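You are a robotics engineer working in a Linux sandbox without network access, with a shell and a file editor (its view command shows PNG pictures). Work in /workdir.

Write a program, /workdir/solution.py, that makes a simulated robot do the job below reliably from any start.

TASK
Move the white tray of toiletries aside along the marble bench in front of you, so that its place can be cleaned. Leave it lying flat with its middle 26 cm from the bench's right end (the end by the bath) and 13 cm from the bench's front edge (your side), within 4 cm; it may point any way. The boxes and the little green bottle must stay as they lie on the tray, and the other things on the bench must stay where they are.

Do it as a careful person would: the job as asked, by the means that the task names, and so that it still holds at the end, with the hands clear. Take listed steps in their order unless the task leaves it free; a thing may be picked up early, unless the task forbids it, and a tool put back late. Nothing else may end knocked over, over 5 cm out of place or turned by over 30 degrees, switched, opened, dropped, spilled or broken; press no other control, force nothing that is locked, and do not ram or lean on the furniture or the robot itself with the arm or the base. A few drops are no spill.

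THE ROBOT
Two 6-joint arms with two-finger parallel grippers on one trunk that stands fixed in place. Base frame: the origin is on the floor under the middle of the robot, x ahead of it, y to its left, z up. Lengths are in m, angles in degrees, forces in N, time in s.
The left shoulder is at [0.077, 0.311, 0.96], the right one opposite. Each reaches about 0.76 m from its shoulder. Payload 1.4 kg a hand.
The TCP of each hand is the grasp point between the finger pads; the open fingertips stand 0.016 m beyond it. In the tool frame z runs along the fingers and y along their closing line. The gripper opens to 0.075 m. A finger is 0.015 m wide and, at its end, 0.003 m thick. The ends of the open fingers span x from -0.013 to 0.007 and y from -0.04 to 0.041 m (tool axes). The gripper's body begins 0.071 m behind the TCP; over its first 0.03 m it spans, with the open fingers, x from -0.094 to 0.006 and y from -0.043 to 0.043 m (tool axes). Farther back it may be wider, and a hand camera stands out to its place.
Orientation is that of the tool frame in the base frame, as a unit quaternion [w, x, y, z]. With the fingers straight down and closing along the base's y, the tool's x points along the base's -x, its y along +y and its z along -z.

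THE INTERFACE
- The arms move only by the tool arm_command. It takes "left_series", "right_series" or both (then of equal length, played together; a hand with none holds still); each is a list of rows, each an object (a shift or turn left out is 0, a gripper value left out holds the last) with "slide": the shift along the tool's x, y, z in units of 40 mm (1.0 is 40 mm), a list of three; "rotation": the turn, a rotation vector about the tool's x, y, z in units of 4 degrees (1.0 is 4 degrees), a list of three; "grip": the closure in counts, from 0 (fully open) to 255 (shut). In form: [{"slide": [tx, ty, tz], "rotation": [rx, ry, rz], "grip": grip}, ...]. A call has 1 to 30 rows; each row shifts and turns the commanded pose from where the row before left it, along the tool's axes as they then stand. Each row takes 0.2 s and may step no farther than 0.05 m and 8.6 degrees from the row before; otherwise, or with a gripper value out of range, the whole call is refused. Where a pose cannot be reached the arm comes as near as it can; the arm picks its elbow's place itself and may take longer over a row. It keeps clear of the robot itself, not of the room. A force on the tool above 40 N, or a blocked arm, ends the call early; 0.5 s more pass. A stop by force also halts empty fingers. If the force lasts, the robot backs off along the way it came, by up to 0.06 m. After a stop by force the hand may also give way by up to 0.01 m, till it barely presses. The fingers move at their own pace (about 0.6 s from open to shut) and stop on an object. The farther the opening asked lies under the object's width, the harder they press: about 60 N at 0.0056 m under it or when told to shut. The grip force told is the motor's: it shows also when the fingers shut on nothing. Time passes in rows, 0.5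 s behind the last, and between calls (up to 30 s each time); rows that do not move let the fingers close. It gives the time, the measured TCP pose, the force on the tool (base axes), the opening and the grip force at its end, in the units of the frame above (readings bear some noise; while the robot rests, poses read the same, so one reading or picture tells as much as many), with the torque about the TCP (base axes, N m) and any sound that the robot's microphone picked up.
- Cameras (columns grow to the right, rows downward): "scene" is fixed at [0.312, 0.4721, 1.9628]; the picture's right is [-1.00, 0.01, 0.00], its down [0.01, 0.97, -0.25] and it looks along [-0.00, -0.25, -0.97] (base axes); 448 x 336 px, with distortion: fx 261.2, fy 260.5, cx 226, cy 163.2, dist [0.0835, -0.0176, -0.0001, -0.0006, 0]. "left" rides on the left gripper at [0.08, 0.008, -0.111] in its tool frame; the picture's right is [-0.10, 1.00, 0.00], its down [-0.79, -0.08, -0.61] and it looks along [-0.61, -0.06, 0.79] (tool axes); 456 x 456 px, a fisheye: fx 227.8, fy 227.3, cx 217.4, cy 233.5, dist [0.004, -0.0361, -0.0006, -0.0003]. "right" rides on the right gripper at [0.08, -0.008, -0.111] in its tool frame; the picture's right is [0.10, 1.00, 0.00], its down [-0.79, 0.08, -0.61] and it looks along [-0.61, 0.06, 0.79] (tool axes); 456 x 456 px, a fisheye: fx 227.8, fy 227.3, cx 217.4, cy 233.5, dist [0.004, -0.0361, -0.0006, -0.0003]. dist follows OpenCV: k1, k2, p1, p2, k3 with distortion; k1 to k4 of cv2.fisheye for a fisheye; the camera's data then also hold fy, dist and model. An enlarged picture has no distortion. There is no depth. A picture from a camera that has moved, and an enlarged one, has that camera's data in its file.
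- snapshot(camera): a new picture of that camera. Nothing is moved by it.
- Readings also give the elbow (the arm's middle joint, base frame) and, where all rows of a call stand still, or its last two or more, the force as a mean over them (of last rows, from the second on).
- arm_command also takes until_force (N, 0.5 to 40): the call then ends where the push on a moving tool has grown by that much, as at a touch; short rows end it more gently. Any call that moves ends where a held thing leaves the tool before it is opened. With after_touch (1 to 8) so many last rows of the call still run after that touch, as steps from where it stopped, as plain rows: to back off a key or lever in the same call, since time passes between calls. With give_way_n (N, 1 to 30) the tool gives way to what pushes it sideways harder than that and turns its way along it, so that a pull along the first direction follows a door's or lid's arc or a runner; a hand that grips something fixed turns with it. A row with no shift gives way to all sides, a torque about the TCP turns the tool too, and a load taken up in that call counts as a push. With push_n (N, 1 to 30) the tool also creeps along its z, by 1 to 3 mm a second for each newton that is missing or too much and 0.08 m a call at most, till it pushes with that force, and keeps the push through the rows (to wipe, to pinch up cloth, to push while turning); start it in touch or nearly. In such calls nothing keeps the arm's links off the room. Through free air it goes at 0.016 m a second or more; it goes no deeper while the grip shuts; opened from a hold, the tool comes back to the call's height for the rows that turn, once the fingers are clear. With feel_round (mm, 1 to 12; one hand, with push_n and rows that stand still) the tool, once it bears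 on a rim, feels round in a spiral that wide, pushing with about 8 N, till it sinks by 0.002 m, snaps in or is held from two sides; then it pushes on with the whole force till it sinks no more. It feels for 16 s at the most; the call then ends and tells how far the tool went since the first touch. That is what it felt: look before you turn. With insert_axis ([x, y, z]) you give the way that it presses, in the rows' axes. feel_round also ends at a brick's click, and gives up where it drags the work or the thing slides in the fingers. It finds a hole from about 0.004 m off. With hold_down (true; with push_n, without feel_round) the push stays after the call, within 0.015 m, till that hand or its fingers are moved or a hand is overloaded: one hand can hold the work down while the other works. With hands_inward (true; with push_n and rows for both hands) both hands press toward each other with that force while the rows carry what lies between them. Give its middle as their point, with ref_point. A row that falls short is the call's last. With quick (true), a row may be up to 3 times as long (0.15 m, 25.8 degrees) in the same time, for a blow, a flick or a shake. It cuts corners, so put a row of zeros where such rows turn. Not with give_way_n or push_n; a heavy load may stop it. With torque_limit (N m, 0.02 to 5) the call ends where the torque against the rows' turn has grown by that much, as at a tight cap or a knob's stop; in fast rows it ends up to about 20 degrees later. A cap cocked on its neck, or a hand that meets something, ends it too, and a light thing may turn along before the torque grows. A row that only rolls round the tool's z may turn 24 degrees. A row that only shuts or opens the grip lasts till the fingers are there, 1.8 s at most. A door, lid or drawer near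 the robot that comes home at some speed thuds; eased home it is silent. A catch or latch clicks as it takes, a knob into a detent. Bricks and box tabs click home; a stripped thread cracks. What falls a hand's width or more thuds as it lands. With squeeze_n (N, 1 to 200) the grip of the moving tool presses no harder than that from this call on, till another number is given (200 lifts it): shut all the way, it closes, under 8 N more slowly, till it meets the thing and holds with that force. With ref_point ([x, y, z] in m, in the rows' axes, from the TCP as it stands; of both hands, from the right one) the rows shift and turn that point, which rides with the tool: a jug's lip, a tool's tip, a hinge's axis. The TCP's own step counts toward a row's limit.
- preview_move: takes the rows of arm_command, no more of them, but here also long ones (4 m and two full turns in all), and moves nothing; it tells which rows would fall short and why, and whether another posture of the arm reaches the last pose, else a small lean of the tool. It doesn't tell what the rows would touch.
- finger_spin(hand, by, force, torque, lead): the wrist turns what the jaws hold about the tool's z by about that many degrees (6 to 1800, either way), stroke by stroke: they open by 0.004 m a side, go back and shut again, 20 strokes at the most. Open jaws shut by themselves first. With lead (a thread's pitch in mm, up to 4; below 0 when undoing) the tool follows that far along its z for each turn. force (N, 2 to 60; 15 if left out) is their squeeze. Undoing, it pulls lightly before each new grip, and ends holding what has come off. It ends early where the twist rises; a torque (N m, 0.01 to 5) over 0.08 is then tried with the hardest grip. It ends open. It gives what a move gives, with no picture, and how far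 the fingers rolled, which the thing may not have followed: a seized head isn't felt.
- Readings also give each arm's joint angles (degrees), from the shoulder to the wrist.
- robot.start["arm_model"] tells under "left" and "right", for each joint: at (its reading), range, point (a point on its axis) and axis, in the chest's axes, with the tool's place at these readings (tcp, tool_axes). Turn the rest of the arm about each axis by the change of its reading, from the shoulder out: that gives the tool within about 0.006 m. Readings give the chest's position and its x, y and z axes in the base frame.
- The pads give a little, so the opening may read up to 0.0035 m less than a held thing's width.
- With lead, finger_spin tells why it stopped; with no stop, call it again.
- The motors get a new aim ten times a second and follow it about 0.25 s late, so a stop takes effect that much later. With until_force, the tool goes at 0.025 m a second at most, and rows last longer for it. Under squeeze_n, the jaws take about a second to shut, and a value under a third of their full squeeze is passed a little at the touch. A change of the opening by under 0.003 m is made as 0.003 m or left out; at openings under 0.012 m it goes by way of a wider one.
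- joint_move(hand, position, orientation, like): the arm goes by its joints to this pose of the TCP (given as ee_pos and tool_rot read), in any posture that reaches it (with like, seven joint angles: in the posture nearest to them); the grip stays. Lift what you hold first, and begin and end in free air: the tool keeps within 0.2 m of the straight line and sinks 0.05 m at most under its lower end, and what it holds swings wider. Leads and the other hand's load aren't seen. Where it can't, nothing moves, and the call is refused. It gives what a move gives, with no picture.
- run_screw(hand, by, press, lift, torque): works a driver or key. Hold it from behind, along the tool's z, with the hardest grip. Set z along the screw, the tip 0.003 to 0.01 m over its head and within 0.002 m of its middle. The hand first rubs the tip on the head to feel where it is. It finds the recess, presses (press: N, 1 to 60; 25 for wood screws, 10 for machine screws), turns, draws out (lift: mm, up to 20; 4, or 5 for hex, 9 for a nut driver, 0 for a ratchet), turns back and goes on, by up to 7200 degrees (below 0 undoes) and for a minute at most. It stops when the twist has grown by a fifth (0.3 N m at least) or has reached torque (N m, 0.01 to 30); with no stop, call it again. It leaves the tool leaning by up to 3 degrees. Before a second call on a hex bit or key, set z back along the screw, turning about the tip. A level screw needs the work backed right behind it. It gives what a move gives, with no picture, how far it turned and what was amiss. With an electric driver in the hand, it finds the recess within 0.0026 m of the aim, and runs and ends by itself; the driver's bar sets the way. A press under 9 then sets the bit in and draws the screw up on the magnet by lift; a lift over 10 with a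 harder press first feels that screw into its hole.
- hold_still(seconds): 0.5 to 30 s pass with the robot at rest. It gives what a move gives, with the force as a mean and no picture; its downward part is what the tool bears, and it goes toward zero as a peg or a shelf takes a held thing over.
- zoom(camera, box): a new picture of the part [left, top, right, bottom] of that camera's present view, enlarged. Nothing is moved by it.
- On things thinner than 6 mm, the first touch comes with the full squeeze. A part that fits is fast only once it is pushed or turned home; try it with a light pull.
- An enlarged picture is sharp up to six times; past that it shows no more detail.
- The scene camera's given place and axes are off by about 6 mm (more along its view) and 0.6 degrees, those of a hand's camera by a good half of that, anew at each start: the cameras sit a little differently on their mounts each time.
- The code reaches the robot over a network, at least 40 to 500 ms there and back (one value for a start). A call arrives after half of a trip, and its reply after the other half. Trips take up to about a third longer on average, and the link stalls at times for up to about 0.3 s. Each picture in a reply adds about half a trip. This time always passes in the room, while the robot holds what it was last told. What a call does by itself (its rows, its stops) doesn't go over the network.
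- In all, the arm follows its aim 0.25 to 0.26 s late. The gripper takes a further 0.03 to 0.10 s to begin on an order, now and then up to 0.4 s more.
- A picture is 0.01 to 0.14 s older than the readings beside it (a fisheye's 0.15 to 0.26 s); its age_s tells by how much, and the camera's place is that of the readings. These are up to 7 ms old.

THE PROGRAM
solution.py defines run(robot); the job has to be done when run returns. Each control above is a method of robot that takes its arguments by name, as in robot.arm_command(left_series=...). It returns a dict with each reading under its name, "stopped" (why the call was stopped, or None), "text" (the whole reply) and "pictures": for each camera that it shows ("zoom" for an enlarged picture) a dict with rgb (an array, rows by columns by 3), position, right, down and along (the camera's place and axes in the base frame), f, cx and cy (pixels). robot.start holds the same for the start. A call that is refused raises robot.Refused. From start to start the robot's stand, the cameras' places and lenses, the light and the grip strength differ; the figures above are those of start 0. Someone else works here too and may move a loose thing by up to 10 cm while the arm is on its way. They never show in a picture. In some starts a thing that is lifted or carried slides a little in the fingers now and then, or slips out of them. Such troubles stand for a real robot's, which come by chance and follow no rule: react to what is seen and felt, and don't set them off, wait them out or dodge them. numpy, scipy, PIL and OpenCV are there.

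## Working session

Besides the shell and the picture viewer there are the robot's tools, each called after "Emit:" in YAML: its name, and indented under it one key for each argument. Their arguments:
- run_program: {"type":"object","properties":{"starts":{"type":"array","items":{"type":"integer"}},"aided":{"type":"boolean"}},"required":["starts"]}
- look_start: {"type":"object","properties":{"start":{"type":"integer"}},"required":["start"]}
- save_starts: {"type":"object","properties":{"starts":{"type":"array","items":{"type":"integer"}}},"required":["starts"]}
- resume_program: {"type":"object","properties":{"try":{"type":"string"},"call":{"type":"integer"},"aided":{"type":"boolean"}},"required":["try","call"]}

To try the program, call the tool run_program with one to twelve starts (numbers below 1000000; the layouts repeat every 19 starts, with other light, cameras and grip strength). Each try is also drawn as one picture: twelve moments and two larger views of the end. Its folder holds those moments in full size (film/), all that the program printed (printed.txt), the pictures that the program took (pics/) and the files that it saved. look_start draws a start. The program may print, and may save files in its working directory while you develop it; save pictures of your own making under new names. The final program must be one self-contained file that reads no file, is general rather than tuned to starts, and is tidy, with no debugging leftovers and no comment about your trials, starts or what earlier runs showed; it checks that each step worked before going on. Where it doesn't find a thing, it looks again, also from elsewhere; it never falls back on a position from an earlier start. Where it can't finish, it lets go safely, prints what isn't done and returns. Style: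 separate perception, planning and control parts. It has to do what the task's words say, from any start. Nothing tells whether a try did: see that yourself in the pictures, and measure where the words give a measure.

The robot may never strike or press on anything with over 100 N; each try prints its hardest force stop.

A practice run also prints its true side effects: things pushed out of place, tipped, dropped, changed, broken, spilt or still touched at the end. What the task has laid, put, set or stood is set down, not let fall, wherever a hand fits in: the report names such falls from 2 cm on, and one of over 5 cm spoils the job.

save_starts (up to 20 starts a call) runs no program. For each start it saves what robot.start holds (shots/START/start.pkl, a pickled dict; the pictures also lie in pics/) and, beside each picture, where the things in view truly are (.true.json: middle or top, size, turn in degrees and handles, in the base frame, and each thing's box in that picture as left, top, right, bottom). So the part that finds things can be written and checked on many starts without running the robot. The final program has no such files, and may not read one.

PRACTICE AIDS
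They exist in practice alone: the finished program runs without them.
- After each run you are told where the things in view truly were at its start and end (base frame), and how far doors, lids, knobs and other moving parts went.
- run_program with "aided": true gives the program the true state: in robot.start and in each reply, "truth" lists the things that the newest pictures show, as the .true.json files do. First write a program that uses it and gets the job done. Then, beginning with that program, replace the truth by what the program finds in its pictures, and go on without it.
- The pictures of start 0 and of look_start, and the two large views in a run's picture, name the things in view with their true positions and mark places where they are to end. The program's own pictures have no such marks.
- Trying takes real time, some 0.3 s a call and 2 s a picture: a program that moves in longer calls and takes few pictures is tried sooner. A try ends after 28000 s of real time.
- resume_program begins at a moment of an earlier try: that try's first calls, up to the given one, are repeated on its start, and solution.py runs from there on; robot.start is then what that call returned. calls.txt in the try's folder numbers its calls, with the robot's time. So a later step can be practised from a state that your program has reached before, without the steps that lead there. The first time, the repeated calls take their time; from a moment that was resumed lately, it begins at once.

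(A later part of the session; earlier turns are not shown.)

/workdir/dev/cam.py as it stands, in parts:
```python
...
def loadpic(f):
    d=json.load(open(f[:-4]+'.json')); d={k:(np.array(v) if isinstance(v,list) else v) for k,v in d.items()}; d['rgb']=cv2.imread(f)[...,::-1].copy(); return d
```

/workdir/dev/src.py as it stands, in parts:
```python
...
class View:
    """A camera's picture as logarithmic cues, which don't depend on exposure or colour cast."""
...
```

Emit:
run_program:
  starts: [7,8,12,13,14,15,16,17,18,210,211,212]
  aided: true

```text
start 7: the program ran to its end; ended at 39 s after 30 calls; force stops 0; side effects: none; picture: runs/012_start7/film.png
truly, at the start (base frame, m): amenity tray middle [0.47, 0.1, 0.808], turned -90.0 degrees; front strip top [0.478, 0.122, 0.8], turned -90.0 degrees; comb box flap middle [0.412, 0.21, 0.806], turned to 62.0 degrees (shut 0.0, open 88.0); dental kit box flap middle [0.45, 0.214, 0.813], turned to 0.0 degrees (shut 0.0, open 88.0); comb box middle [0.42, 0.111, 0.808], turned -86.0 degrees; dental kit box middle [0.458, 0.119, 0.813], turned -86.0 degrees; shampoo miniature middle [0.515, 0.217, 0.813], turned -90.0 degrees; empty soap box middle [0.637, -0.175, 0.808], turned -87.0 degrees; empty soap box flap middle [0.635, -0.142, 0.804], turned to 62.0 degrees (shut 0.0, open 88.0); lid middle [0.537, 0.216, 0.813], turned -90.0 degrees; shower cap box middle [0.521, 0.12, 0.811], turned -95.0 degrees; soap box middle [0.52, 0.176, 0.811], turned -95.0 degrees; tumbler middle [0.695, -0.28, 0.846], turned -90.0 degrees; shower cap box middle [0.705, -0.165, 0.808], turned -94.0 degrees; toilet roll on the holder middle [0.473, -0.32, 0.604], turned -90.0 degrees; shower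 cap box flap middle [0.707, -0.138, 0.808], turned to 0.0 degrees (shut 0.0, open 88.0)
truly, at the end (base frame, m): amenity tray middle [0.482, -0.181, 0.808], turned -90.0 degrees; front strip top [0.478, 0.122, 0.8], turned -90.0 degrees; comb box middle [0.432, -0.171, 0.808], turned -86.0 degrees; dental kit box middle [0.47, -0.162, 0.813], turned -85.0 degrees; shower cap box middle [0.533, -0.161, 0.811], turned -95.0 degrees; shower cap box flap middle [0.535, -0.134, 0.811], turned to 0.0 degrees (shut 0.0, open 88.0); soap box middle [0.531, -0.104, 0.811], turned -94.0 degrees; comb box flap middle [0.424, -0.071, 0.806], turned to 62.0 degrees (shut 0.0, open 88.0); dental kit box flap middle [0.462, -0.067, 0.813], turned to 0.0 degrees (shut 0.0, open 88.0); empty soap box middle [0.637, -0.175, 0.808], turned -87.0 degrees; tumbler middle [0.695, -0.28, 0.846], turned -90.0 degrees; shampoo miniature middle [0.526, -0.065, 0.814], turned -91.0 degrees; toilet roll on the holder middle [0.473, -0.32, 0.604], turned -90.0 degrees; empty soap box flap middle [0.635, -0.142, 0.804], turned to 62.0 degrees (shut 0.0, open 88.0); lid middle [0.548, -0.065, 0.813], turned -91.0 degrees; measuring jug middle [0.726, -0.38, 0.873], turned 180.0 degrees
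truly, parts that move: comb box flap turns from 0 (shut) to 88 (open) degrees: 62 at the start, 62 to 62 on the way, 62 at the end; dental kit box flap turns from 0 (shut) to 88 (open) degrees: 0 at the start, 0 to 0 on the way, 0 at the end; empty soap box flap turns from 0 (shut) to 88 (open) degrees: 62 at the start, 62 to 62 on the way, 62 at the end; shower cap box flap turns from 0 (shut) to 88 (open) degrees: 0 at the start, 0 to 0 on the way, 0 at the end
Done: the tray's middle lies 0.2 cm from its place.

start 8: the program ran to its end; ended at 44 s after 28 calls; force stops 0; side effects: none; picture: runs/012_start8/film.png
truly, at the start (base frame, m): amenity tray middle [0.52, 0.15, 0.808], turned -90.0 degrees; front strip top [0.528, 0.172, 0.8], turned -90.0 degrees; comb box middle [0.47, 0.161, 0.808], turned -86.0 degrees; dental kit box middle [0.508, 0.169, 0.813], turned -86.0 degrees; shower cap box middle [0.571, 0.17, 0.811], turned -95.0 degrees; soap box middle [0.57, 0.226, 0.811], turned -95.0 degrees; shampoo miniature middle [0.565, 0.266, 0.813], turned -90.0 degrees; lid middle [0.587, 0.266, 0.813], turned -90.0 degrees; empty soap box middle [0.687, -0.125, 0.808], turned -87.0 degrees; empty soap box flap middle [0.685, -0.092, 0.804], turned to 62.0 degrees (shut 0.0, open 88.0)
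truly, at the end (base frame, m): amenity tray middle [0.534, -0.132, 0.808], turned -90.0 degrees; front strip top [0.528, 0.172, 0.8], turned -90.0 degrees; comb box middle [0.484, -0.122, 0.808], turned -86.0 degrees; dental kit box middle [0.522, -0.114, 0.813], turned -86.0 degrees; shower cap box middle [0.585, -0.112, 0.811], turned -95.0 degrees; soap box middle [0.584, -0.056, 0.811], turned -95.0 degrees; tumbler middle [0.745, -0.23, 0.846], turned -90.0 degrees; empty soap box middle [0.687, -0.125, 0.808], turned -87.0 degrees; soap box flap middle [0.586, -0.03, 0.811], turned to 0.0 degrees (shut 0.0, open 88.0); toilet roll on the holder middle [0.523, -0.27, 0.604], turned -90.0 degrees; shampoo miniature middle [0.579, -0.011, 0.814], turned -92.0 degrees; empty soap box flap middle [0.685, -0.092, 0.804], turned to 62.0 degrees (shut 0.0, open 88.0); measuring jug middle [0.776, -0.33, 0.873], turned 180.0 degrees; lid middle [0.601, -0.012, 0.813], turned -92.0 degrees; shower cap box middle [0.755, -0.115, 0.808], turned -94.0 degrees; soap wrapper middle [0.784, -0.169, 0.807], its own corners [[0.755, -0.145, 0.8], [0.754, -0.193, 0.8], [0.814, -0.194, 0.8], [0.815, -0.146, 0.8]], 70% lying open
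truly, parts that move: empty soap box flap turns from 0 (shut) to 88 (open) degrees: 62 at the start, 62 to 62 on the way, 62 at the end; shower cap box flap turns from 0 (shut) to 88 (open) degrees: 0 at the start, 0 to 0 on the way, 0 at the end; soap box flap turns from 0 (shut) to 88 (open) degrees: 0 at the start, 0 to 0 on the way, 0 at the end
Done: the tray's middle lies 0.4 cm from its place.

start 12: the program ran to its end; ended at 43 s after 27 calls; force stops 0; side effects: none; picture: runs/012_start12/film.png
truly, at the start (base frame, m): amenity tray middle [0.52, 0.15, 0.808], turned -90.0 degrees; front strip top [0.528, 0.172, 0.8], turned -90.0 degrees; comb box flap middle [0.462, 0.26, 0.806], turned to 62.0 degrees (shut 0.0, open 88.0); shampoo miniature middle [0.565, 0.266, 0.813], turned -90.0 degrees; comb box middle [0.47, 0.161, 0.808], turned -86.0 degrees; lid middle [0.587, 0.266, 0.813], turned -90.0 degrees; dental kit box middle [0.508, 0.169, 0.813], turned -86.0 degrees; soap box middle [0.57, 0.226, 0.811], turned -95.0 degrees
truly, at the end (base frame, m): amenity tray middle [0.534, -0.133, 0.808], turned -90.0 degrees; front strip top [0.528, 0.172, 0.8], turned -90.0 degrees; comb box middle [0.483, -0.122, 0.808], turned -86.0 degrees; dental kit box middle [0.521, -0.114, 0.813], turned -86.0 degrees; shower cap box middle [0.584, -0.113, 0.811], turned -95.0 degrees; soap box middle [0.583, -0.057, 0.811], turned -95.0 degrees; comb box flap middle [0.476, -0.022, 0.806], turned to 62.0 degrees (shut 0.0, open 88.0); tumbler middle [0.745, -0.23, 0.846], turned -90.0 degrees; empty soap box middle [0.687, -0.125, 0.808], turned -87.0 degrees; shampoo miniature middle [0.579, -0.014, 0.814], turned -91.0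 degrees; measuring jug middle [0.776, -0.33, 0.873], turned 180.0 degrees; empty soap box flap middle [0.685, -0.092, 0.804], turned to 62.0 degrees (shut 0.0, open 88.0); toilet roll on the holder middle [0.523, -0.27, 0.604], turned -90.0 degrees; lid middle [0.601, -0.015, 0.813], turned -91.0 degrees; shower cap box middle [0.755, -0.115, 0.808], turned -94.0 degrees; soap wrapper middle [0.784, -0.169, 0.807], its own corners [[0.755, -0.145, 0.8], [0.754, -0.193, 0.8], [0.814, -0.194, 0.8], [0.815, -0.146, 0.8]], 70% lying open
truly, parts that move: comb box flap turns from 0 (shut) to 88 (open) degrees: 62 at the start, 62 to 62 on the way, 62 at the end; empty soap box flap turns from 0 (shut) to 88 (open) degrees: 62 at the start, 62 to 62 on the way, 62 at the end; shower cap box flap turns from 0 (shut) to 88 (open) degrees: 0 at the start, 0 to 0 on the way, 0 at the end
Done: the tray's middle lies 0.2 cm from its place.

start 13: the program ran to its end; ended at 44 s after 28 calls; force stops 0; side effects: none; picture: runs/012_start13/film.png
truly, at the start (base frame, m): amenity tray middle [0.52, 0.15, 0.808], turned -90.0 degrees; front strip top [0.528, 0.172, 0.8], turned -90.0 degrees; comb box middle [0.47, 0.161, 0.808], turned -86.0 degrees; shampoo miniature middle [0.565, 0.266, 0.813], turned -90.0 degrees; dental kit box middle [0.508, 0.169, 0.813], turned -86.0 degrees; empty soap box middle [0.687, -0.125, 0.808], turned -87.0 degrees; lid middle [0.587, 0.266, 0.813], turned -90.0 degrees; empty soap box flap middle [0.685, -0.092, 0.804], turned to 62.0 degrees (shut 0.0, open 88.0); soap box middle [0.57, 0.226, 0.811], turned -95.0 degrees; shower cap box middle [0.571, 0.17, 0.811], turned -95.0 degrees
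truly, at the end (base frame, m): amenity tray middle [0.527, -0.129, 0.808], turned -90.0 degrees; front strip top [0.528, 0.172, 0.8], turned -90.0 degrees; comb box middle [0.477, -0.118, 0.808], turned -86.0 degrees; dental kit box middle [0.515, -0.11, 0.813], turned -86.0 degrees; shower cap box middle [0.578, -0.109, 0.811], turned -95.0 degrees; soap box middle [0.577, -0.053, 0.811], turned -95.0 degrees; empty soap box middle [0.687, -0.125, 0.808], turned -87.0 degrees; tumbler middle [0.745, -0.23, 0.846], turned -90.0 degrees; shampoo miniature middle [0.572, -0.009, 0.814], turned -92.0 degrees; empty soap box flap middle [0.685, -0.092, 0.804], turned to 62.0 degrees (shut 0.0, open 88.0); toilet roll on the holder middle [0.523, -0.27, 0.604], turned -90.0 degrees; lid middle [0.594, -0.01, 0.813], turned -92.0 degrees; measuring jug middle [0.776, -0.33, 0.873], turned 180.0 degrees; shower cap box middle [0.755, -0.115, 0.808], turned -94.0 degrees; soap wrapper middle [0.784, -0.169, 0.807], its own corners [[0.755, -0.145, 0.8], [0.754, -0.193, 0.8], [0.814, -0.194, 0.8], [0.815, -0.146, 0.8]], 70% lying open; shower cap box flap middle [0.757, -0.088, 0.808], turned to 0.0 degrees (shut 0.0, open 88.0)
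truly, parts that move: empty soap box flap turns from 0 (shut) to 88 (open) degrees: 62 at the start, 62 to 62 on the way, 62 at the end; shower cap box flap turns from 0 (shut) to 88 (open) degrees: 0 at the start, 0 to 0 on the way, 0 at the end
Done: the tray's middle lies 0.4 cm from its place.

start 14: the program ran to its end; ended at 41 s after 28 calls; force stops 0; side effects: none; picture: runs/012_start14/film.png
truly, at the start (base frame, m): amenity tray middle [0.52, 0.15, 0.808], turned -90.0 degrees; front strip top [0.528, 0.172, 0.8], turned -90.0 degrees; comb box flap middle [0.462, 0.26, 0.806], turned to 62.0 degrees (shut 0.0, open 88.0); comb box middle [0.47, 0.161, 0.808], turned -86.0 degrees; shampoo miniature middle [0.565, 0.266, 0.813], turned -90.0 degrees; dental kit box middle [0.508, 0.169, 0.813], turned -86.0 degrees; lid middle [0.587, 0.266, 0.813], turned -90.0 degrees; soap box middle [0.57, 0.226, 0.811], turned -95.0 degrees
truly, at the end (base frame, m): amenity tray middle [0.533, -0.133, 0.808], turned -90.0 degrees; front strip top [0.528, 0.172, 0.8], turned -90.0 degrees; comb box middle [0.483, -0.122, 0.808], turned -86.0 degrees; dental kit box middle [0.521, -0.114, 0.813], turned -86.0 degrees; shower cap box middle [0.584, -0.113, 0.811], turned -95.0 degrees; soap box middle [0.583, -0.057, 0.811], turned -95.0 degrees; comb box flap middle [0.475, -0.023, 0.806], turned to 62.0 degrees (shut 0.0, open 88.0); tumbler middle [0.745, -0.23, 0.846], turned -90.0 degrees; empty soap box middle [0.687, -0.125, 0.808], turned -87.0 degrees; shampoo miniature middle [0.578, -0.014, 0.814], turned -91.0 degrees; empty soap box flap middle [0.685, -0.092, 0.804], turned to 62.0 degrees (shut 0.0, open 88.0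); toilet roll on the holder middle [0.523, -0.27, 0.604], turned -90.0 degrees; measuring jug middle [0.776, -0.33, 0.873], turned 180.0 degrees; lid middle [0.6, -0.015, 0.813], turned -91.0 degrees; shower cap box middle [0.755, -0.115, 0.808], turned -94.0 degrees; soap wrapper middle [0.784, -0.169, 0.807], its own corners [[0.755, -0.145, 0.8], [0.754, -0.193, 0.8], [0.814, -0.194, 0.8], [0.815, -0.146, 0.8]], 70% lying open
truly, parts that move: comb box flap turns from 0 (shut) to 88 (open) degrees: 62 at the start, 62 to 62 on the way, 62 at the end; empty soap box flap turns from 0 (shut) to 88 (open) degrees: 62 at the start, 62 to 62 on the way, 62 at the end; shower cap box flap turns from 0 (shut) to 88 (open) degrees: 0 at the start, 0 to 0 on the way, 0 at the end
Done: the tray's middle lies 0.1 cm from its place.

start 15: the program ran to its end; ended at 48 s after 28 calls; force stops 0; side effects: none; picture: runs/012_start15/film.png
truly, at the start (base frame, m): amenity tray middle [0.52, 0.15, 0.808], turned -90.0 degrees; front strip top [0.528, 0.172, 0.8], turned -90.0 degrees; comb box flap middle [0.462, 0.26, 0.806], turned to 62.0 degrees (shut 0.0, open 88.0); comb box middle [0.47, 0.161, 0.808], turned -86.0 degrees; dental kit box middle [0.508, 0.169, 0.813], turned -86.0 degrees; empty soap box middle [0.687, -0.125, 0.808], turned -87.0 degrees; empty soap box flap middle [0.685, -0.092, 0.804], turned to 62.0 degrees (shut 0.0, open 88.0); shampoo miniature middle [0.565, 0.266, 0.813], turned -90.0 degrees; shower cap box middle [0.571, 0.17, 0.811], turned -95.0 degrees; lid middle [0.587, 0.266, 0.813], turned -90.0 degrees
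truly, at the end (base frame, m): amenity tray middle [0.528, -0.132, 0.808], turned -91.0 degrees; front strip top [0.528, 0.172, 0.8], turned -90.0 degrees; comb box middle [0.478, -0.12, 0.808], turned -86.0 degrees; dental kit box middle [0.516, -0.112, 0.813], turned -86.0 degrees; shower cap box middle [0.579, -0.111, 0.811], turned -96.0 degrees; soap box middle [0.578, -0.056, 0.811], turned -95.0 degrees; comb box flap middle [0.472, -0.02, 0.806], turned to 62.0 degrees (shut 0.0, open 88.0); tumbler middle [0.745, -0.23, 0.846], turned -90.0 degrees; empty soap box middle [0.687, -0.125, 0.808], turned -87.0 degrees; soap box flap middle [0.581, -0.029, 0.811], turned to 0.0 degrees (shut 0.0, open 88.0); shampoo miniature middle [0.574, -0.013, 0.814], turned -92.0 degrees; toilet roll on the holder middle [0.523, -0.27, 0.604], turned -90.0 degrees; empty soap box flap middle [0.685, -0.092, 0.804], turned to 62.0 degrees (shut 0.0, open 88.0); lid middle [0.596, -0.014, 0.813], turned -92.0 degrees; measuring jug middle [0.776, -0.33, 0.873], turned 180.0 degrees; shower cap box middle [0.755, -0.115, 0.808], turned -94.0 degrees
truly, parts that move: comb box flap turns from 0 (shut) to 88 (open) degrees: 62 at the start, 62 to 62 on the way, 62 at the end; empty soap box flap turns from 0 (shut) to 88 (open) degrees: 62 at the start, 62 to 62 on the way, 62 at the end; shower cap box flap turns from 0 (shut) to 88 (open) degrees: 0 at the start, 0 to 0 on the way, 0 at the end; soap box flap turns from 0 (shut) to 88 (open) degrees: 0 at the start, 0 to 0 on the way, 0 at the end
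Done: the tray's middle lies 0.1 cm from its place.

start 16: the program ran to its end; ended at 48 s after 27 calls; force stops 0; side effects: none; picture: runs/012_start16/film.png
truly, at the start (base frame, m): amenity tray middle [0.52, 0.15, 0.808], turned -90.0 degrees; front strip top [0.528, 0.172, 0.8], turned -90.0 degrees; comb box middle [0.47, 0.161, 0.808], turned -86.0 degrees; dental kit box middle [0.508, 0.169, 0.813], turned -86.0 degrees; shampoo miniature middle [0.565, 0.266, 0.813], turned -90.0 degrees; shower cap box middle [0.571, 0.17, 0.811], turned -95.0 degrees; empty soap box flap middle [0.685, -0.092, 0.804], turned to 62.0 degrees (shut 0.0, open 88.0); empty soap box middle [0.687, -0.125, 0.808], turned -87.0 degrees; lid middle [0.587, 0.266, 0.813], turned -90.0 degrees; soap box middle [0.57, 0.226, 0.811], turned -95.0 degrees
truly, at the end (base frame, m): amenity tray middle [0.53, -0.135, 0.808], turned -89.0 degrees; front strip top [0.528, 0.172, 0.8], turned -90.0 degrees; comb box middle [0.479, -0.124, 0.808], turned -85.0 degrees; dental kit box middle [0.517, -0.116, 0.813], turned -85.0 degrees; shower cap box middle [0.58, -0.113, 0.811], turned -94.0 degrees; soap box middle [0.578, -0.057, 0.811], turned -94.0 degrees; tumbler middle [0.745, -0.23, 0.846], turned -90.0 degrees; comb box flap middle [0.47, -0.025, 0.806], turned to 62.0 degrees (shut 0.0, open 88.0); empty soap box middle [0.687, -0.125, 0.808], turned -87.0 degrees; shampoo miniature middle [0.573, -0.018, 0.814], turned -91.0 degrees; measuring jug middle [0.776, -0.33, 0.873], turned 180.0 degrees; empty soap box flap middle [0.685, -0.092, 0.804], turned to 62.0 degrees (shut 0.0, open 88.0); lid middle [0.595, -0.018, 0.813], turned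 -91.0 degrees; toilet roll on the holder middle [0.523, -0.27, 0.604], turned -90.0 degrees; shower cap box middle [0.755, -0.115, 0.808], turned -94.0 degrees; soap wrapper middle [0.784, -0.169, 0.807], its own corners [[0.755, -0.145, 0.8], [0.754, -0.193, 0.8], [0.814, -0.194, 0.8], [0.815, -0.146, 0.8]], 70% lying open
truly, parts that move: empty soap box flap turns from 0 (shut) to 88 (open) degrees: 62 at the start, 62 to 62 on the way, 62 at the end; shower cap box flap turns from 0 (shut) to 88 (open) degrees: 0 at the start, 0 to 0 on the way, 0 at the end; comb box flap turns from 0 (shut) to 88 (open) degrees: 62 at the start, 62 to 62 on the way, 62 at the end
Done: the tray's middle lies 0.2 cm from its place.

start 17: the program ran to its end; ended at 41 s after 28 calls; force stops 0; side effects: none; picture: runs/012_start17/film.png
truly, at the start (base frame, m): amenity tray middle [0.52, 0.15, 0.808], turned -90.0 degrees; front strip top [0.528, 0.172, 0.8], turned -90.0 degrees; comb box flap middle [0.462, 0.26, 0.806], turned to 62.0 degrees (shut 0.0, open 88.0); comb box middle [0.47, 0.161, 0.808], turned -86.0 degrees; shampoo miniature middle [0.565, 0.266, 0.813], turned -90.0 degrees; lid middle [0.587, 0.266, 0.813], turned -90.0 degrees; dental kit box middle [0.508, 0.169, 0.813], turned -86.0 degrees; soap box middle [0.57, 0.226, 0.811], turned -95.0 degrees
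truly, at the end (base frame, m): amenity tray middle [0.524, -0.132, 0.808], turned -92.0 degrees; front strip top [0.528, 0.172, 0.8], turned -90.0 degrees; comb box middle [0.474, -0.119, 0.808], turned -88.0 degrees; dental kit box middle [0.512, -0.113, 0.813], turned -88.0 degrees; shower cap box middle [0.575, -0.114, 0.811], turned -97.0 degrees; soap box middle [0.576, -0.058, 0.811], turned -97.0 degrees; comb box flap middle [0.47, -0.02, 0.806], turned to 62.0 degrees (shut 0.0, open 88.0); empty soap box middle [0.687, -0.125, 0.808], turned -87.0 degrees; tumbler middle [0.745, -0.23, 0.846], turned -90.0 degrees; shampoo miniature middle [0.573, -0.015, 0.814], turned -93.0 degrees; toilet roll on the holder middle [0.523, -0.27, 0.604], turned -90.0 degrees; lid middle [0.595, -0.016, 0.813], turned -93.0 degrees; empty soap box flap middle [0.685, -0.092, 0.804], turned to 62.0 degrees (shut 0.0, open 88.0); measuring jug middle [0.776, -0.33, 0.873], turned 180.0 degrees; shower cap box middle [0.755, -0.115, 0.808], turned -94.0 degrees; soap wrapper middle [0.784, -0.169, 0.807], its own corners [[0.755, -0.145, 0.8], [0.754, -0.193, 0.8], [0.814, -0.194, 0.8], [0.815, -0.146, 0.8]], 70% lying open
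truly, parts that move: comb box flap turns from 0 (shut) to 88 (open) degrees: 62 at the start, 62 to 62 on the way, 62 at the end; empty soap box flap turns from 0 (shut) to 88 (open) degrees: 62 at the start, 62 to 62 on the way, 62 at the end; shower cap box flap turns from 0 (shut) to 88 (open) degrees: 0 at the start, 0 to 0 on the way, 0 at the end
Done: the tray's middle lies 0.2 cm from its place.

start 18: the program ran to its end; ended at 40 s after 27 calls; force stops 0; side effects: none; picture: runs/012_start18/film.png
truly, at the start (base frame, m): amenity tray middle [0.52, 0.15, 0.808], turned -90.0 degrees; front strip top [0.528, 0.172, 0.8], turned -90.0 degrees; comb box flap middle [0.462, 0.26, 0.806], turned to 62.0 degrees (shut 0.0, open 88.0); comb box middle [0.47, 0.161, 0.808], turned -86.0 degrees; shampoo miniature middle [0.565, 0.266, 0.813], turned -90.0 degrees; dental kit box middle [0.508, 0.169, 0.813], turned -86.0 degrees; lid middle [0.587, 0.266, 0.813], turned -90.0 degrees; soap box middle [0.57, 0.226, 0.811], turned -95.0 degrees; shower cap box middle [0.571, 0.17, 0.811], turned -95.0 degrees
truly, at the end (base frame, m): amenity tray middle [0.536, -0.139, 0.808], turned -90.0 degrees; front strip top [0.528, 0.172, 0.8], turned -90.0 degrees; comb box middle [0.485, -0.128, 0.808], turned -86.0 degrees; dental kit box middle [0.523, -0.12, 0.813], turned -85.0 degrees; shower cap box middle [0.586, -0.118, 0.811], turned -95.0 degrees; soap box middle [0.585, -0.062, 0.811], turned -95.0 degrees; tumbler middle [0.745, -0.23, 0.846], turned -90.0 degrees; comb box flap middle [0.478, -0.029, 0.806], turned to 62.0 degrees (shut 0.0, open 88.0); empty soap box middle [0.687, -0.125, 0.808], turned -87.0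 degrees; measuring jug middle [0.776, -0.33, 0.873], turned 180.0 degrees; shampoo miniature middle [0.58, -0.023, 0.814], turned -92.0 degrees; empty soap box flap middle [0.685, -0.092, 0.804], turned to 62.0 degrees (shut 0.0, open 88.0); toilet roll on the holder middle [0.523, -0.27, 0.604], turned -90.0 degrees; lid middle [0.602, -0.023, 0.813], turned -92.0 degrees; shower cap box middle [0.755, -0.115, 0.808], turned -94.0 degrees; soap wrapper middle [0.784, -0.169, 0.807], its own corners [[0.755, -0.145, 0.8], [0.754, -0.193, 0.8], [0.814, -0.194, 0.8], [0.815, -0.146, 0.8]], 70% lying open
truly, parts that move: comb box flap turns from 0 (shut) to 88 (open) degrees: 62 at the start, 62 to 62 on the way, 62 at the end; empty soap box flap turns from 0 (shut) to 88 (open) degrees: 62 at the start, 62 to 62 on the way, 62 at the end; shower cap box flap turns from 0 (shut) to 88 (open) degrees: 0 at the start, 0 to 0 on the way, 0 at the end
Done: the tray's middle lies 0.5 cm from its place.

start 210: the program ran to its end; ended at 121 s after 105 calls; force stops 0; side effects: none; picture: runs/012_start210/film.png
truly, at the start (base frame, m): amenity tray middle [0.47, 0.1, 0.808], turned -90.0 degrees; front strip top [0.478, 0.122, 0.8], turned -90.0 degrees; comb box flap middle [0.412, 0.21, 0.806], turned to 62.0 degrees (shut 0.0, open 88.0); dental kit box flap middle [0.45, 0.214, 0.813], turned to 0.0 degrees (shut 0.0, open 88.0); comb box middle [0.42, 0.111, 0.808], turned -86.0 degrees; dental kit box middle [0.458, 0.119, 0.813], turned -86.0 degrees; shampoo miniature middle [0.515, 0.217, 0.813], turned -90.0 degrees; empty soap box flap middle [0.635, -0.142, 0.804], turned to 62.0 degrees (shut 0.0, open 88.0); empty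 soap box middle [0.637, -0.175, 0.808], turned -87.0 degrees; lid middle [0.537, 0.216, 0.813], turned -90.0 degrees; shower cap box middle [0.521, 0.12, 0.811], turned -95.0 degrees; soap box middle [0.52, 0.176, 0.811], turned -95.0 degrees; shower cap box middle [0.705, -0.165, 0.808], turned -94.0 degrees; tumbler middle [0.695, -0.28, 0.846], turned -90.0 degrees; shower cap box flap middle [0.707, -0.138, 0.808], turned to 0.0 degrees (shut 0.0, open 88.0); toilet roll on the holder middle [0.473, -0.32, 0.604], turned -90.0 degrees
truly, at the end (base frame, m): amenity tray middle [0.479, 0.088, 0.808], turned -87.0 degrees; front strip top [0.478, 0.122, 0.8], turned -90.0 degrees; comb box middle [0.428, 0.097, 0.808], turned -83.0 degrees; dental kit box middle [0.466, 0.107, 0.813], turned -82.0 degrees; shower cap box middle [0.529, 0.114, 0.811], turned -91.0 degrees; empty soap box flap middle [0.635, -0.142, 0.804], turned to 62.0 degrees (shut 0.0, open 88.0); empty soap box middle [0.637, -0.175, 0.808], turned -87.0 degrees; soap box middle [0.524, 0.169, 0.811], turned -91.0 degrees; comb box flap middle [0.416, 0.196, 0.806], turned to 62.1 degrees (shut 0.0, open 88.0); dental kit box flap middle [0.453, 0.202, 0.813], turned to 0.0 degrees (shut 0.0, open 88.0); shower cap box flap middle [0.707, -0.138, 0.808], turned to 0.0 degrees (shut 0.0, open 88.0); shower cap box middle [0.705, -0.165, 0.808], turned -94.0 degrees; shampoo miniature middle [0.516, 0.211, 0.814], turned -88.0 degrees; nail brush middle [0.695, 0.08, 0.817], turned -96.0 degrees; lid middle [0.539, 0.212, 0.813], turned -88.0 degrees; glass cloth middle [0.745, -0.047, 0.811], its own corners [[0.684, 0.014, 0.803], [0.68, 0.003, 0.808], [0.666, -0.006, 0.811], [0.687, 0.015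, 0.818]], 28% lying open
truly, parts that move: comb box flap turns from 0 (shut) to 88 (open) degrees: 62 at the start, 62 to 62.1 on the way, 62.1 at the end; dental kit box flap turns from 0 (shut) to 88 (open) degrees: 0 at the start, 0 to 0 on the way, 0 at the end; empty soap box flap turns from 0 (shut) to 88 (open) degrees: 62 at the start, 62 to 62 on the way, 62 at the end; shower cap box flap turns from 0 (shut) to 88 (open) degrees: 0 at the start, 0 to 0 on the way, 0 at the end
Starting over: the fingers came down on something.
Starting over: the fingers don't hold the rim.
Starting over: the fingers don't hold the rim.
Starting over: the fingers don't hold the rim.
Starting over: the fingers came down on something.
Starting over: the fingers came down on something.
Not done: the tray's middle lies 26.5 cm from its place.

start 211: the program ran to its end; ended at 42 s after 27 calls; force stops 0; side effects: none; picture: runs/012_start211/film.png
truly, at the start (base frame, m): amenity tray middle [0.52, 0.15, 0.808], turned -90.0 degrees; front strip top [0.528, 0.172, 0.8], turned -90.0 degrees; comb box flap middle [0.462, 0.26, 0.806], turned to 62.0 degrees (shut 0.0, open 88.0); comb box middle [0.47, 0.161, 0.808], turned -86.0 degrees; shampoo miniature middle [0.565, 0.266, 0.813], turned -90.0 degrees; dental kit box middle [0.508, 0.169, 0.813], turned -86.0 degrees; lid middle [0.587, 0.266, 0.813], turned -90.0 degrees; soap box middle [0.57, 0.226, 0.811], turned -95.0 degrees; empty soap box middle [0.687, -0.125, 0.808], turned -87.0 degrees; empty soap box flap middle [0.685, -0.092, 0.804], turned to 62.0 degrees (shut 0.0, open 88.0)
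truly, at the end (base frame, m): amenity tray middle [0.531, -0.128, 0.808], turned -90.0 degrees; front strip top [0.528, 0.172, 0.8], turned -90.0 degrees; comb box middle [0.481, -0.116, 0.808], turned -86.0 degrees; dental kit box middle [0.519, -0.109, 0.813], turned -86.0 degrees; shower cap box middle [0.582, -0.107, 0.811], turned -95.0 degrees; soap box middle [0.581, -0.052, 0.811], turned -95.0 degrees; comb box flap middle [0.474, -0.017, 0.806], turned to 62.0 degrees (shut 0.0, open 88.0); tumbler middle [0.745, -0.23, 0.846], turned -90.0 degrees; empty soap box middle [0.687, -0.125, 0.808], turned -87.0 degrees; soap box flap middle [0.583, -0.025, 0.811], turned to 0.0 degrees (shut 0.0, open 88.0); shampoo miniature middle [0.576, -0.012, 0.814], turned -92.0 degrees; empty soap box flap middle [0.685, -0.092, 0.804], turned to 62.0 degrees (shut 0.0, open 88.0); toilet roll on the holder middle [0.523, -0.27, 0.604], turned -90.0 degrees; lid middle [0.599, -0.013, 0.813], turned -92.0 degrees; measuring jug middle [0.776, -0.33, 0.873], turned 180.0 degrees; shower cap box middle [0.755, -0.115, 0.808], turned -94.0 degrees
truly, parts that move: comb box flap turns from 0 (shut) to 88 (open) degrees: 62 at the start, 62 to 62 on the way, 62 at the end; empty soap box flap turns from 0 (shut) to 88 (open) degrees: 62 at the start, 62 to 62 on the way, 62 at the end; shower cap box flap turns from 0 (shut) to 88 (open) degrees: 0 at the start, 0 to 0 on the way, 0 at the end; soap box flap turns from 0 (shut) to 88 (open) degrees: 0 at the start, 0 to 0 on the way, 0 at the end
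Done: the tray's middle lies 0.3 cm from its place.

start 212: the program ran to its end; ended at 39 s after 26 calls; force stops 0; side effects: none; picture: runs/012_start212/film.png
truly, at the start (base frame, m): amenity tray middle [0.47, 0.15, 0.808], turned -90.0 degrees; front strip top [0.478, 0.172, 0.8], turned -90.0 degrees; comb box flap middle [0.412, 0.26, 0.806], turned to 62.0 degrees (shut 0.0, open 88.0); comb box middle [0.42, 0.161, 0.808], turned -86.0 degrees; shampoo miniature middle [0.515, 0.267, 0.813], turned -90.0 degrees; dental kit box middle [0.458, 0.169, 0.813], turned -86.0 degrees; lid middle [0.537, 0.266, 0.813], turned -90.0 degrees; soap box middle [0.52, 0.226, 0.811], turned -95.0 degrees; shower cap box middle [0.521, 0.17, 0.811], turned -95.0 degrees; empty soap box flap middle [0.635, -0.092, 0.804], turned to 62.0 degrees (shut 0.0, open 88.0); empty soap box middle [0.637, -0.125, 0.808], turned -87.0 degrees
truly, at the end (base frame, m): amenity tray middle [0.486, -0.138, 0.808], turned -90.0 degrees; front strip top [0.478, 0.172, 0.8], turned -90.0 degrees; comb box middle [0.435, -0.127, 0.808], turned -85.0 degrees; dental kit box middle [0.473, -0.119, 0.813], turned -85.0 degrees; shower cap box middle [0.536, -0.117, 0.811], turned -95.0 degrees; soap box middle [0.535, -0.062, 0.811], turned -94.0 degrees; comb box flap middle [0.427, -0.028, 0.806], turned to 62.0 degrees (shut 0.0, open 88.0); tumbler middle [0.695, -0.23, 0.846], turned -90.0 degrees; empty soap box middle [0.637, -0.125, 0.808], turned -87.0 degrees; shampoo miniature middle [0.529, -0.019, 0.814], turned -92.0 degrees; toilet roll on the holder middle [0.473, -0.27, 0.604], turned -90.0 degrees; measuring jug middle [0.726,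 -0.33, 0.873], turned 180.0 degrees; empty soap box flap middle [0.635, -0.092, 0.804], turned to 62.0 degrees (shut 0.0, open 88.0); lid middle [0.552, -0.02, 0.813], turned -92.0 degrees; shower cap box middle [0.705, -0.115, 0.808], turned -94.0 degrees; soap wrapper middle [0.734, -0.169, 0.807], its own corners [[0.705, -0.144, 0.8], [0.704, -0.193, 0.8], [0.764, -0.194, 0.8], [0.765, -0.146, 0.8]], 70% lying open
truly, parts that move: comb box flap turns from 0 (shut) to 88 (open) degrees: 62 at the start, 62 to 62 on the way, 62 at the end; empty soap box flap turns from 0 (shut) to 88 (open) degrees: 62 at the start, 62 to 62 on the way, 62 at the end; shower cap box flap turns from 0 (shut) to 88 (open) degrees: 0 at the start, 0 to 0 on the way, 0 at the end
Done: the tray's middle lies 0.6 cm from its place.
```

```bash
cd /workdir && head -75 runs/012_start210/dev.txt | cut -c1-130; ls runs/012_start210/pics | head -40
```

```text
      true [0.47, 0.1, 0.808] 0.0 [0.8, 0.816] [ 45. 117.]
   see scene [472.6 122.5 795. ] [0.  0.  0.5] 0.97
   bench [ 360.  -416.7  795. ] 1.0
4.7 r 9 pos [422.  -52.4 917.9] lag [-1.8 -4.   3.9] yaw 0.7 w 32.2 0.1 F [-1.8, -1.7, 1.8]
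      true [0.47, 0.1, 0.808] 0.0 [0.8, 0.816] [ 45. 117.]
   see scene [472.5 122.8 795. ] [0.  0.  0.3] 0.98
      true [0.47, 0.1, 0.808] 0.0 [0.8, 0.816] [ 45. 117.]
   see hand [472.9 113.1 811.2] [ 1.9 -1.   2. ] 0.88
8.8 r 6 pos [473.  -28.9 862.3] lag [-4.4 -0.6  1.7] yaw 1.6 w 32.2 0.0 F [-5.8, -2.6, 0.1]
      true [0.47, 0.1, 0.808] 0.0 [0.8, 0.816] [ 45. 117.]
   see scene [472.6 122.7 795. ] [0.  0.  0.4] 0.90
10.8 r 4 pos [478.5 -26.4 844.5] lag [1.1 1.9 6.9] yaw 1.9 w 32.2 0.0 F [-3.5, -1.2, 2.7]
11.9 r 2 pos [478.1 -26.6 842. ] lag [0.7 1.7 9.4] yaw 2.0 w 32.2 0.1 F [-1.5, 0.0, 4.0]
12.9 r 2 pos [480.7 -25.6 842. ] lag [ 3.3  2.7 14.4] yaw 2.0 w 32.2 0.1 F [-0.3, 0.4, 2.8]
14.2 r 3 pos [480.  -25.8 845.9] lag [-0.7 -0.2  3.9] yaw 2.1 w 32.2 0.1 F [-3.7, -2.2, 0.2]
15.0 r 1 pos [480.1 -25.8 845.9] lag [-0.6 -0.2  3.9] yaw 2.1 w 32.2 0.0 F [-3.9, -3.1, 0.1]
16.9 r 6 pos [461.1 -36.4 869.6] lag [ 1.9 -0.2 -4.5] yaw 2.2 w 32.2 0.1 F [3.3, 2.5, -0.5]
18.7 r 6 pos [398.3 -68.1 968.5] lag [ 3.4 -0.2 -1.7] yaw 2.4 w 32.2 0.1 F [4.2, 1.0, -0.1]
      true [0.471, 0.101, 0.808] 0.0 [0.8, 0.816] [ 44. 116.]
   see scene [473.5 123.  795. ] [0.  0.  0.6] 0.99
20.7 r 4 pos [423.1 -51.5 913.6] lag [-2.  -3.5 -0.4] yaw 1.0 w 32.2 0.0 F [-3.5, -2.7, -0.6]
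      true [0.471, 0.101, 0.808] 0.0 [0.8, 0.816] [ 44. 116.]
   see scene [473.4 123.1 795. ] [0.  0.  0.8] 0.98
      true [0.471, 0.101, 0.808] 0.0 [0.8, 0.816] [ 44. 116.]
   see hand [473.8 113.1 812.1] [ 1.8 -1.1  2.1] 0.86
24.8 r 6 pos [475.2 -27.6 863.6] lag [-3.5  0.7  2. ] yaw 2.0 w 32.2 0.1 F [-4.2, -1.2, 0.5]
      true [0.471, 0.101, 0.808] 0.0 [0.8, 0.816] [ 44. 116.]
   see scene [473.6 123.  795. ] [0.  0.  0.9] 0.89
26.5 r 4 pos [478.5 -25.9 846.6] lag [-0.2  2.4  8. ] yaw 1.9 w 32.2 0.0 F [-1.3, 0.3, 1.9]
27.6 r 2 pos [478.8 -26.  842.2] lag [0.1 2.3 8.6] yaw 1.9 w 32.2 0.0 F [-1.6, 0.8, 3.4]
28.6 r 2 pos [480.2 -25.  841.9] lag [ 1.5  3.3 13.3] yaw 2.0 w 32.2 0.0 F [-2.9, -0.7, 3.1]
29.7 r 2 pos [483.4 -22.7 841.7] lag [ 4.7  5.6 18.1] yaw 2.0 w 32.2 0.0 F [-0.2, 0.2, 5.2]
      true [0.473, 0.103, 0.808] 1.0 [0.8, 0.816] [ 44.  116.2]
   see scene [475.7 125.6 795. ] [0.  0.  1.5] 0.89
31.9 r 6 pos [483.8 -24.1 840.1] lag [ 5.1  4.2 16.5] yaw 2.1 w 13.1 0.1 F [-0.7, -0.5, 4.3]
33.4 r 2 pos [480.7 -24.8 833.4] lag [2.  3.5 9.8] yaw 2.3 w 0.0 0.0 F [-0.8, 0.2, 2.7]
34.6 r 3 pos [479.7 -24.6 835.3] lag [-1.   0.2  1.9] yaw 2.3 w 0.0 0.1 F [-4.3, -2.0, -0.3]
37.5 r 10 pos [482.8 -18.  840.3] lag [2.1 6.8 6.9] yaw 2.6 w 32.2 0.1 F [0.5, -0.1, 0.6]
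39.5 r 7 pos [461.  -32.9 862.1] lag [ 1.7  2.5 -3.4] yaw 2.3 w 32.3 0.1 F [3.8, 2.3, -1.0]
41.6 r 7 pos [397.5 -66.  958.2] lag [ 2.6  1.2 -3.4] yaw 2.3 w 32.3 0.1 F [3.2, 0.7, -0.7]
      true [0.473, 0.097, 0.808] 1.0 [0.8, 0.816] [ 44.1 119.2]
   see scene [475.2 119.6 795. ] [0.  0.  1.3] 0.94
43.5 r 4 pos [423.5 -52.8 915.3] lag [-5.  -1.4  1.3] yaw 1.6 w 32.3 0.0 F [-3.0, -2.1, 0.4]
      true [0.473, 0.097, 0.808] 1.0 [0.8, 0.816] [ 44.1 119.2]
   see scene [474.9 119.5 795. ] [0.  0.  1.5] 1.00
      true [0.473, 0.097, 0.808] 1.0 [0.8, 0.816] [ 44.1 119.2]
   see hand [475.3 109.2 811.7] [ 1.6 -1.   2.8] 0.86
47.6 r 6 pos [476.1 -32.4 863.4] lag [-5.7 -0.3  1.5] yaw 2.7 w 32.3 0.0 F [-3.7, -2.5, 0.8]
      true [0.473, 0.097, 0.808] 1.0 [0.8, 0.816] [ 44.1 119.2]
   see scene [475.1 119.3 795. ] [0.  0.  1.2] 0.88
49.4 r 4 pos [482.2 -29.  847.6] lag [0.4 3.1 8.7] yaw 2.7 w 32.3 0.0 F [-0.6, 0.5, 0.9]
50.5 r 2 pos [481.4 -29.2 842.1] lag [-0.4  2.9  8.2] yaw 2.7 w 32.3 0.1 F [0.3, -0.3, 2.0]
51.5 r 2 pos [482.6 -28.7 842. ] lag [ 0.8  3.4 13.1] yaw 2.7 w 32.3 0.1 F [-0.8, 0.3, 3.2]
52.5 r 2 pos [485.1 -27.6 841.9] lag [ 3.3  4.5 18. ] yaw 2.6 w 32.3 0.0 F [-1.6, 1.3, 4.3]
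      true [0.474, 0.098, 0.808] 2.0 [0.8, 0.816] [ 45.2 119.5]
   see scene [476.3 120.7 795. ] [0.  0.  1.8] 0.88
54.8 r 6 pos [486.1 -28.3 840.2] lag [ 4.3  3.8 16.3] yaw 2.7 w 14.2 0.0 F [0.8, 1.3, 2.7]
56.3 r 2 pos [482.8 -29.6 831. ] lag [1.  2.5 7.1] yaw 2.8 w 0.0 0.0 F [-6.1, -2.3, 0.7]
57.3 r 2 pos [481.7 -29.5 832.8] lag [-1.1  0.1  1.8] yaw 2.9 w 0.0 0.2 F [-3.7, -1.5, -0.4]
60.0 r 10 pos [485.  -22.9 838.2] lag [2.2 6.7 7.2] yaw 3.1 w 32.0 0.0 F [-4.2, -1.9, 0.8]
62.0 r 7 pos [461.5 -38.  859.2] lag [-0.   2.3 -3.9] yaw 2.9 w 32.2 0.1 F [3.0, 2.8, -0.6]
63.9 r 6 pos [400.9 -72.3 957.3] lag [ 3.2  0.1 -2.3] yaw 3.0 w 32.2 0.0 F [3.9, 0.7, 0.5]
      true [0.474, 0.091, 0.808] 1.0 [0.8, 0.816] [ 43.1 119.3]
   see scene [476.  113.3 795. ] [0.  0.  1.5] 0.95
65.8 r 4 pos [426.8 -59.9 914.7] lag [-2.8 -2.2  0.7] yaw 1.7 w 32.2 0.0 F [-4.2, -3.0, 0.6]
      true [0.474, 0.091, 0.808] 1.0 [0.8, 0.816] [ 43.1 119.3]
   see scene [476.  112.9 795. ] [0.  0.  1.4] 0.94
      true [0.474, 0.091, 0.808] 1.0 [0.8, 0.816] [ 43.1 119.3]
   see hand [477.3 103.  811.4] [ 1.8 -1.3  3.1] 0.87
70.0 r 6 pos [482.3 -37.1 864.2] lag [-2.2  1.3  3.1] yaw 2.8 w 32.2 0.1 F [-5.0, -1.6, 1.2]
      true [0.474, 0.091, 0.808] 1.0 [0.8, 0.816] [ 43.1 119.3]
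   see scene [476.  113.6 795. ] [0.  0.  1.5] 0.85
71.8 r 4 pos [486.6 -35.4 846.4] lag [2.1 3.  8.3] yaw 2.8 w 32.2 0.0 F [-1.3, 0.8, 2.5]
72.8 r 2 pos [486.3 -36.4 841.8] lag [1.8 2.  8.7] yaw 2.8 w 32.2 0.0 F [-0.3, 0.9, 2.7]
73.9 r 2 pos [487.5 -35.7 841.9] lag [ 3.   2.7 13.8] yaw 2.8 w 32.2 0.0 F [2.0, 1.4, 3.6]
000_left.json
000_left.png
000_right.json
000_right.png
000_scene.json
000_scene.png
001_scene.json
001_scene.png
004_scene.json
004_scene.png
005_right.json
005_right.png
008_scene.json
008_scene.png
017_scene.json
017_scene.png
020_scene.json
020_scene.png
021_right.json
021_right.png
024_scene.json
024_scene.png
029_scene.json
029_scene.png
037_scene.json
037_scene.png
040_scene.json
040_scene.png
041_right.json
041_right.png
044_scene.json
044_scene.png
049_scene.json
049_scene.png
057_scene.json
057_scene.png
060_scene.json
060_scene.png
061_right.json
061_right.png
```

View /workdir/runs/012_start210/film.png

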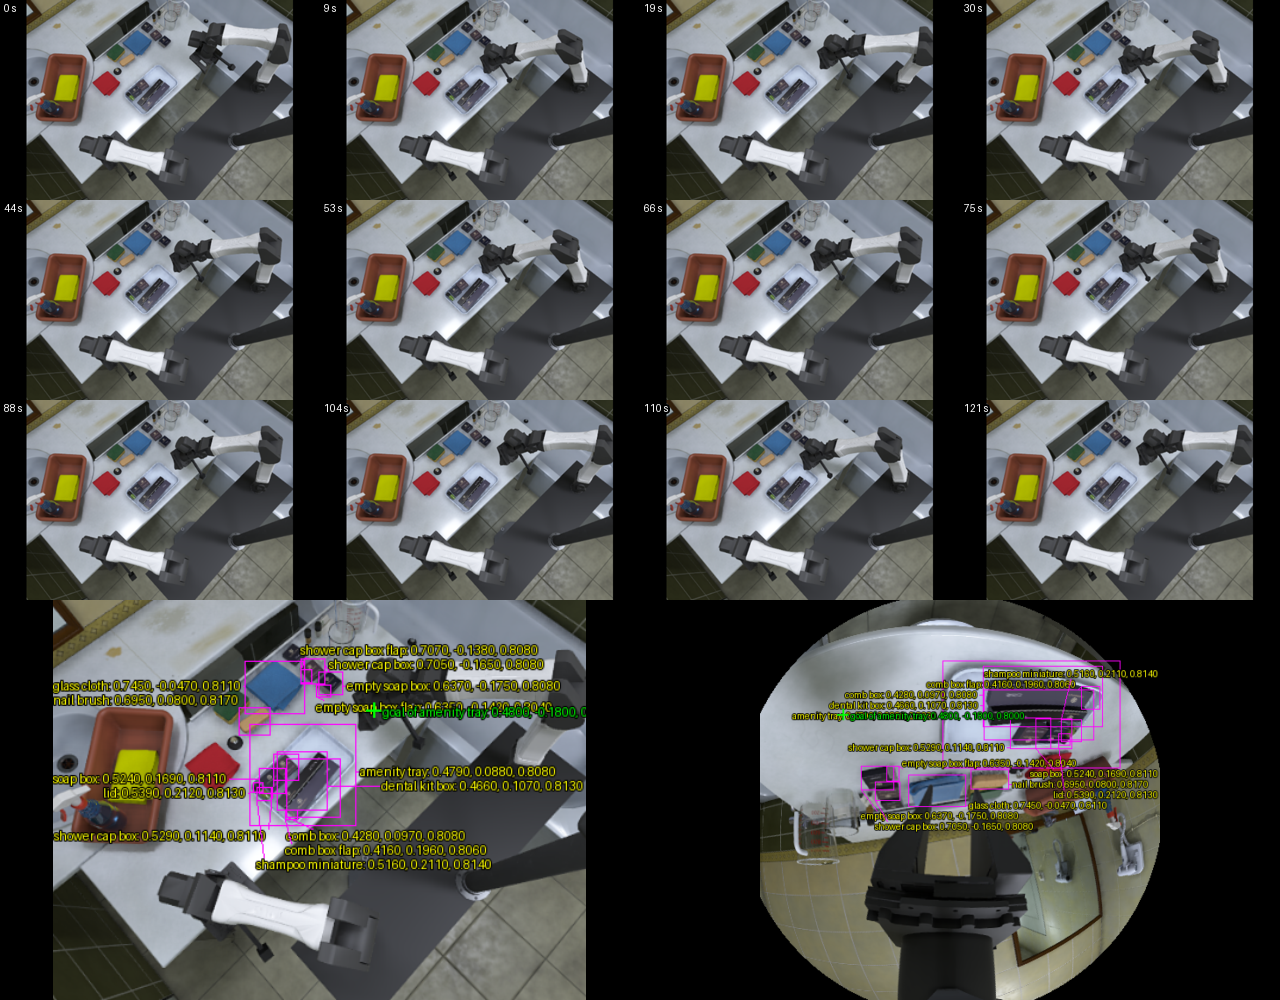

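```bash
cd /workdir && cat dev/cam.py && cat runs/012_start210/pics/005_right.json | head -c 900; cat > dev/e5.py <<'EOF'
import sys; sys.path.insert(0,'dev')
from src import *
import cam, glob, json
from PIL import Image
tiles=[]
for run in sys.argv[1:]:
    f=sorted(x for x in glob.glob(run+'/pics/*_right.png') if '000_' not in x)[0]
    p=cam.loadpic(f); v=View(p)
    # tool pose from camera: nominal mount unknown per start; use dev.txt-free estimate
    img=cv2.resize(p['rgb'],None,fx=3,fy=3,interpolation=cv2.INTER_CUBIC)
    img=(255*(img/255.)**0.6).astype(np.uint8)
    tiles.append(img[130*3:300*3,140*3:330*3])
    print(run,p['f'],p['cx'],p['cy'])
rows=[np.hstack(tiles[i:i+3]) for i in range(0,len(tiles),3)]
Image.fromarray(np.vstack(rows)).save('dev/o.png')
EOF
python3 dev/e5.py runs/012_start210 runs/012_start211 runs/012_start212 runs/012_start7 runs/012_start18 runs/012_start17
```

```text
import numpy as np, cv2, pickle, json
def project(pic,P):
    d=np.asarray(P,float)-pic['position']
    x=d@pic['right']; y=d@pic['down']; z=d@pic['along']
    k=pic.get('dist'); fy=pic.get('fy',pic['f'])
    if pic.get('model')=='fisheye':
        r=np.hypot(x,y)+1e-12; th=np.arctan2(r,z); t2=th*th
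        s=th*(1+t2*(k[0]+t2*(k[1]+t2*(k[2]+t2*k[3]))))/r; u=x*s; v=y*s
    else:
        u=x/z; v=y/z
        if k is not None:
            r2=u*u+v*v; s=1+r2*(k[0]+r2*(k[1]+r2*k[4]))
            u,v=u*s+2*k[2]*u*v+k[3]*(r2+2*u*u),v*s+k[2]*(r2+2*v*v)+2*k[3]*u*v
    return np.stack([pic['f']*u+pic['cx'],fy*v+pic['cy']],-1)
def top(pic,x0,x1,y0,y1,z,res):
    X,Y=np.meshgrid(np.arange(x1,x0,-res),np.arange(y1,y0,-res),indexing='ij')
    uv=project(pic,np.stack([X,Y,np.full_like(X,z)],-1)).astype(np.float32)
    return cv2.remap(pic['rgb'],uv[...,0],uv[...,1],cv2.INTER_CUBIC)
def start(i): return pickle.load(open(f'/workdir/shots/{i}/start.pkl','rb'))
def truth(i,n): return [t for t in json.load(open(f'/workdir/shots/{i}/pics/000_scene.true.json'))['things'] if t['name']==n][0]
def blue(im):
    f=np.log(im.astype(np.float32)+8); return f[...,2]-0.5*(f[...,0]+f[...,1])
def loadpic(f):
    d=json.load(open(f[:-4]+'.json')); d={k:(np.array(v) if isinstance(v,list) else v) for k,v in d.items()}; d['rgb']=cv2.imread(f)[...,::-1].copy(); return d
{"position": [0.2956, -0.0745, 0.9655], "right": [-0.0953, 0.9726, 0.2123], "down": [0.3489, -0.1671, 0.9222], "along": [0.9323, 0.162, -0.3234], "f": 227.8, "cx": 217.4, "cy": 233.5, "fy": 227.3, "dist": [0.004, -0.0361, -0.0006, -0.0003], "model": "fisheye", "age_s": 0.21}runs/012_start210 227.8 217.4 233.5
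runs/012_start211 227.8 217.4 233.5
runs/012_start212 227.8 217.4 233.5
runs/012_start7 227.8 217.4 233.5
runs/012_start18 227.8 217.4 233.5
runs/012_start17 227.8 217.4 233.5
```

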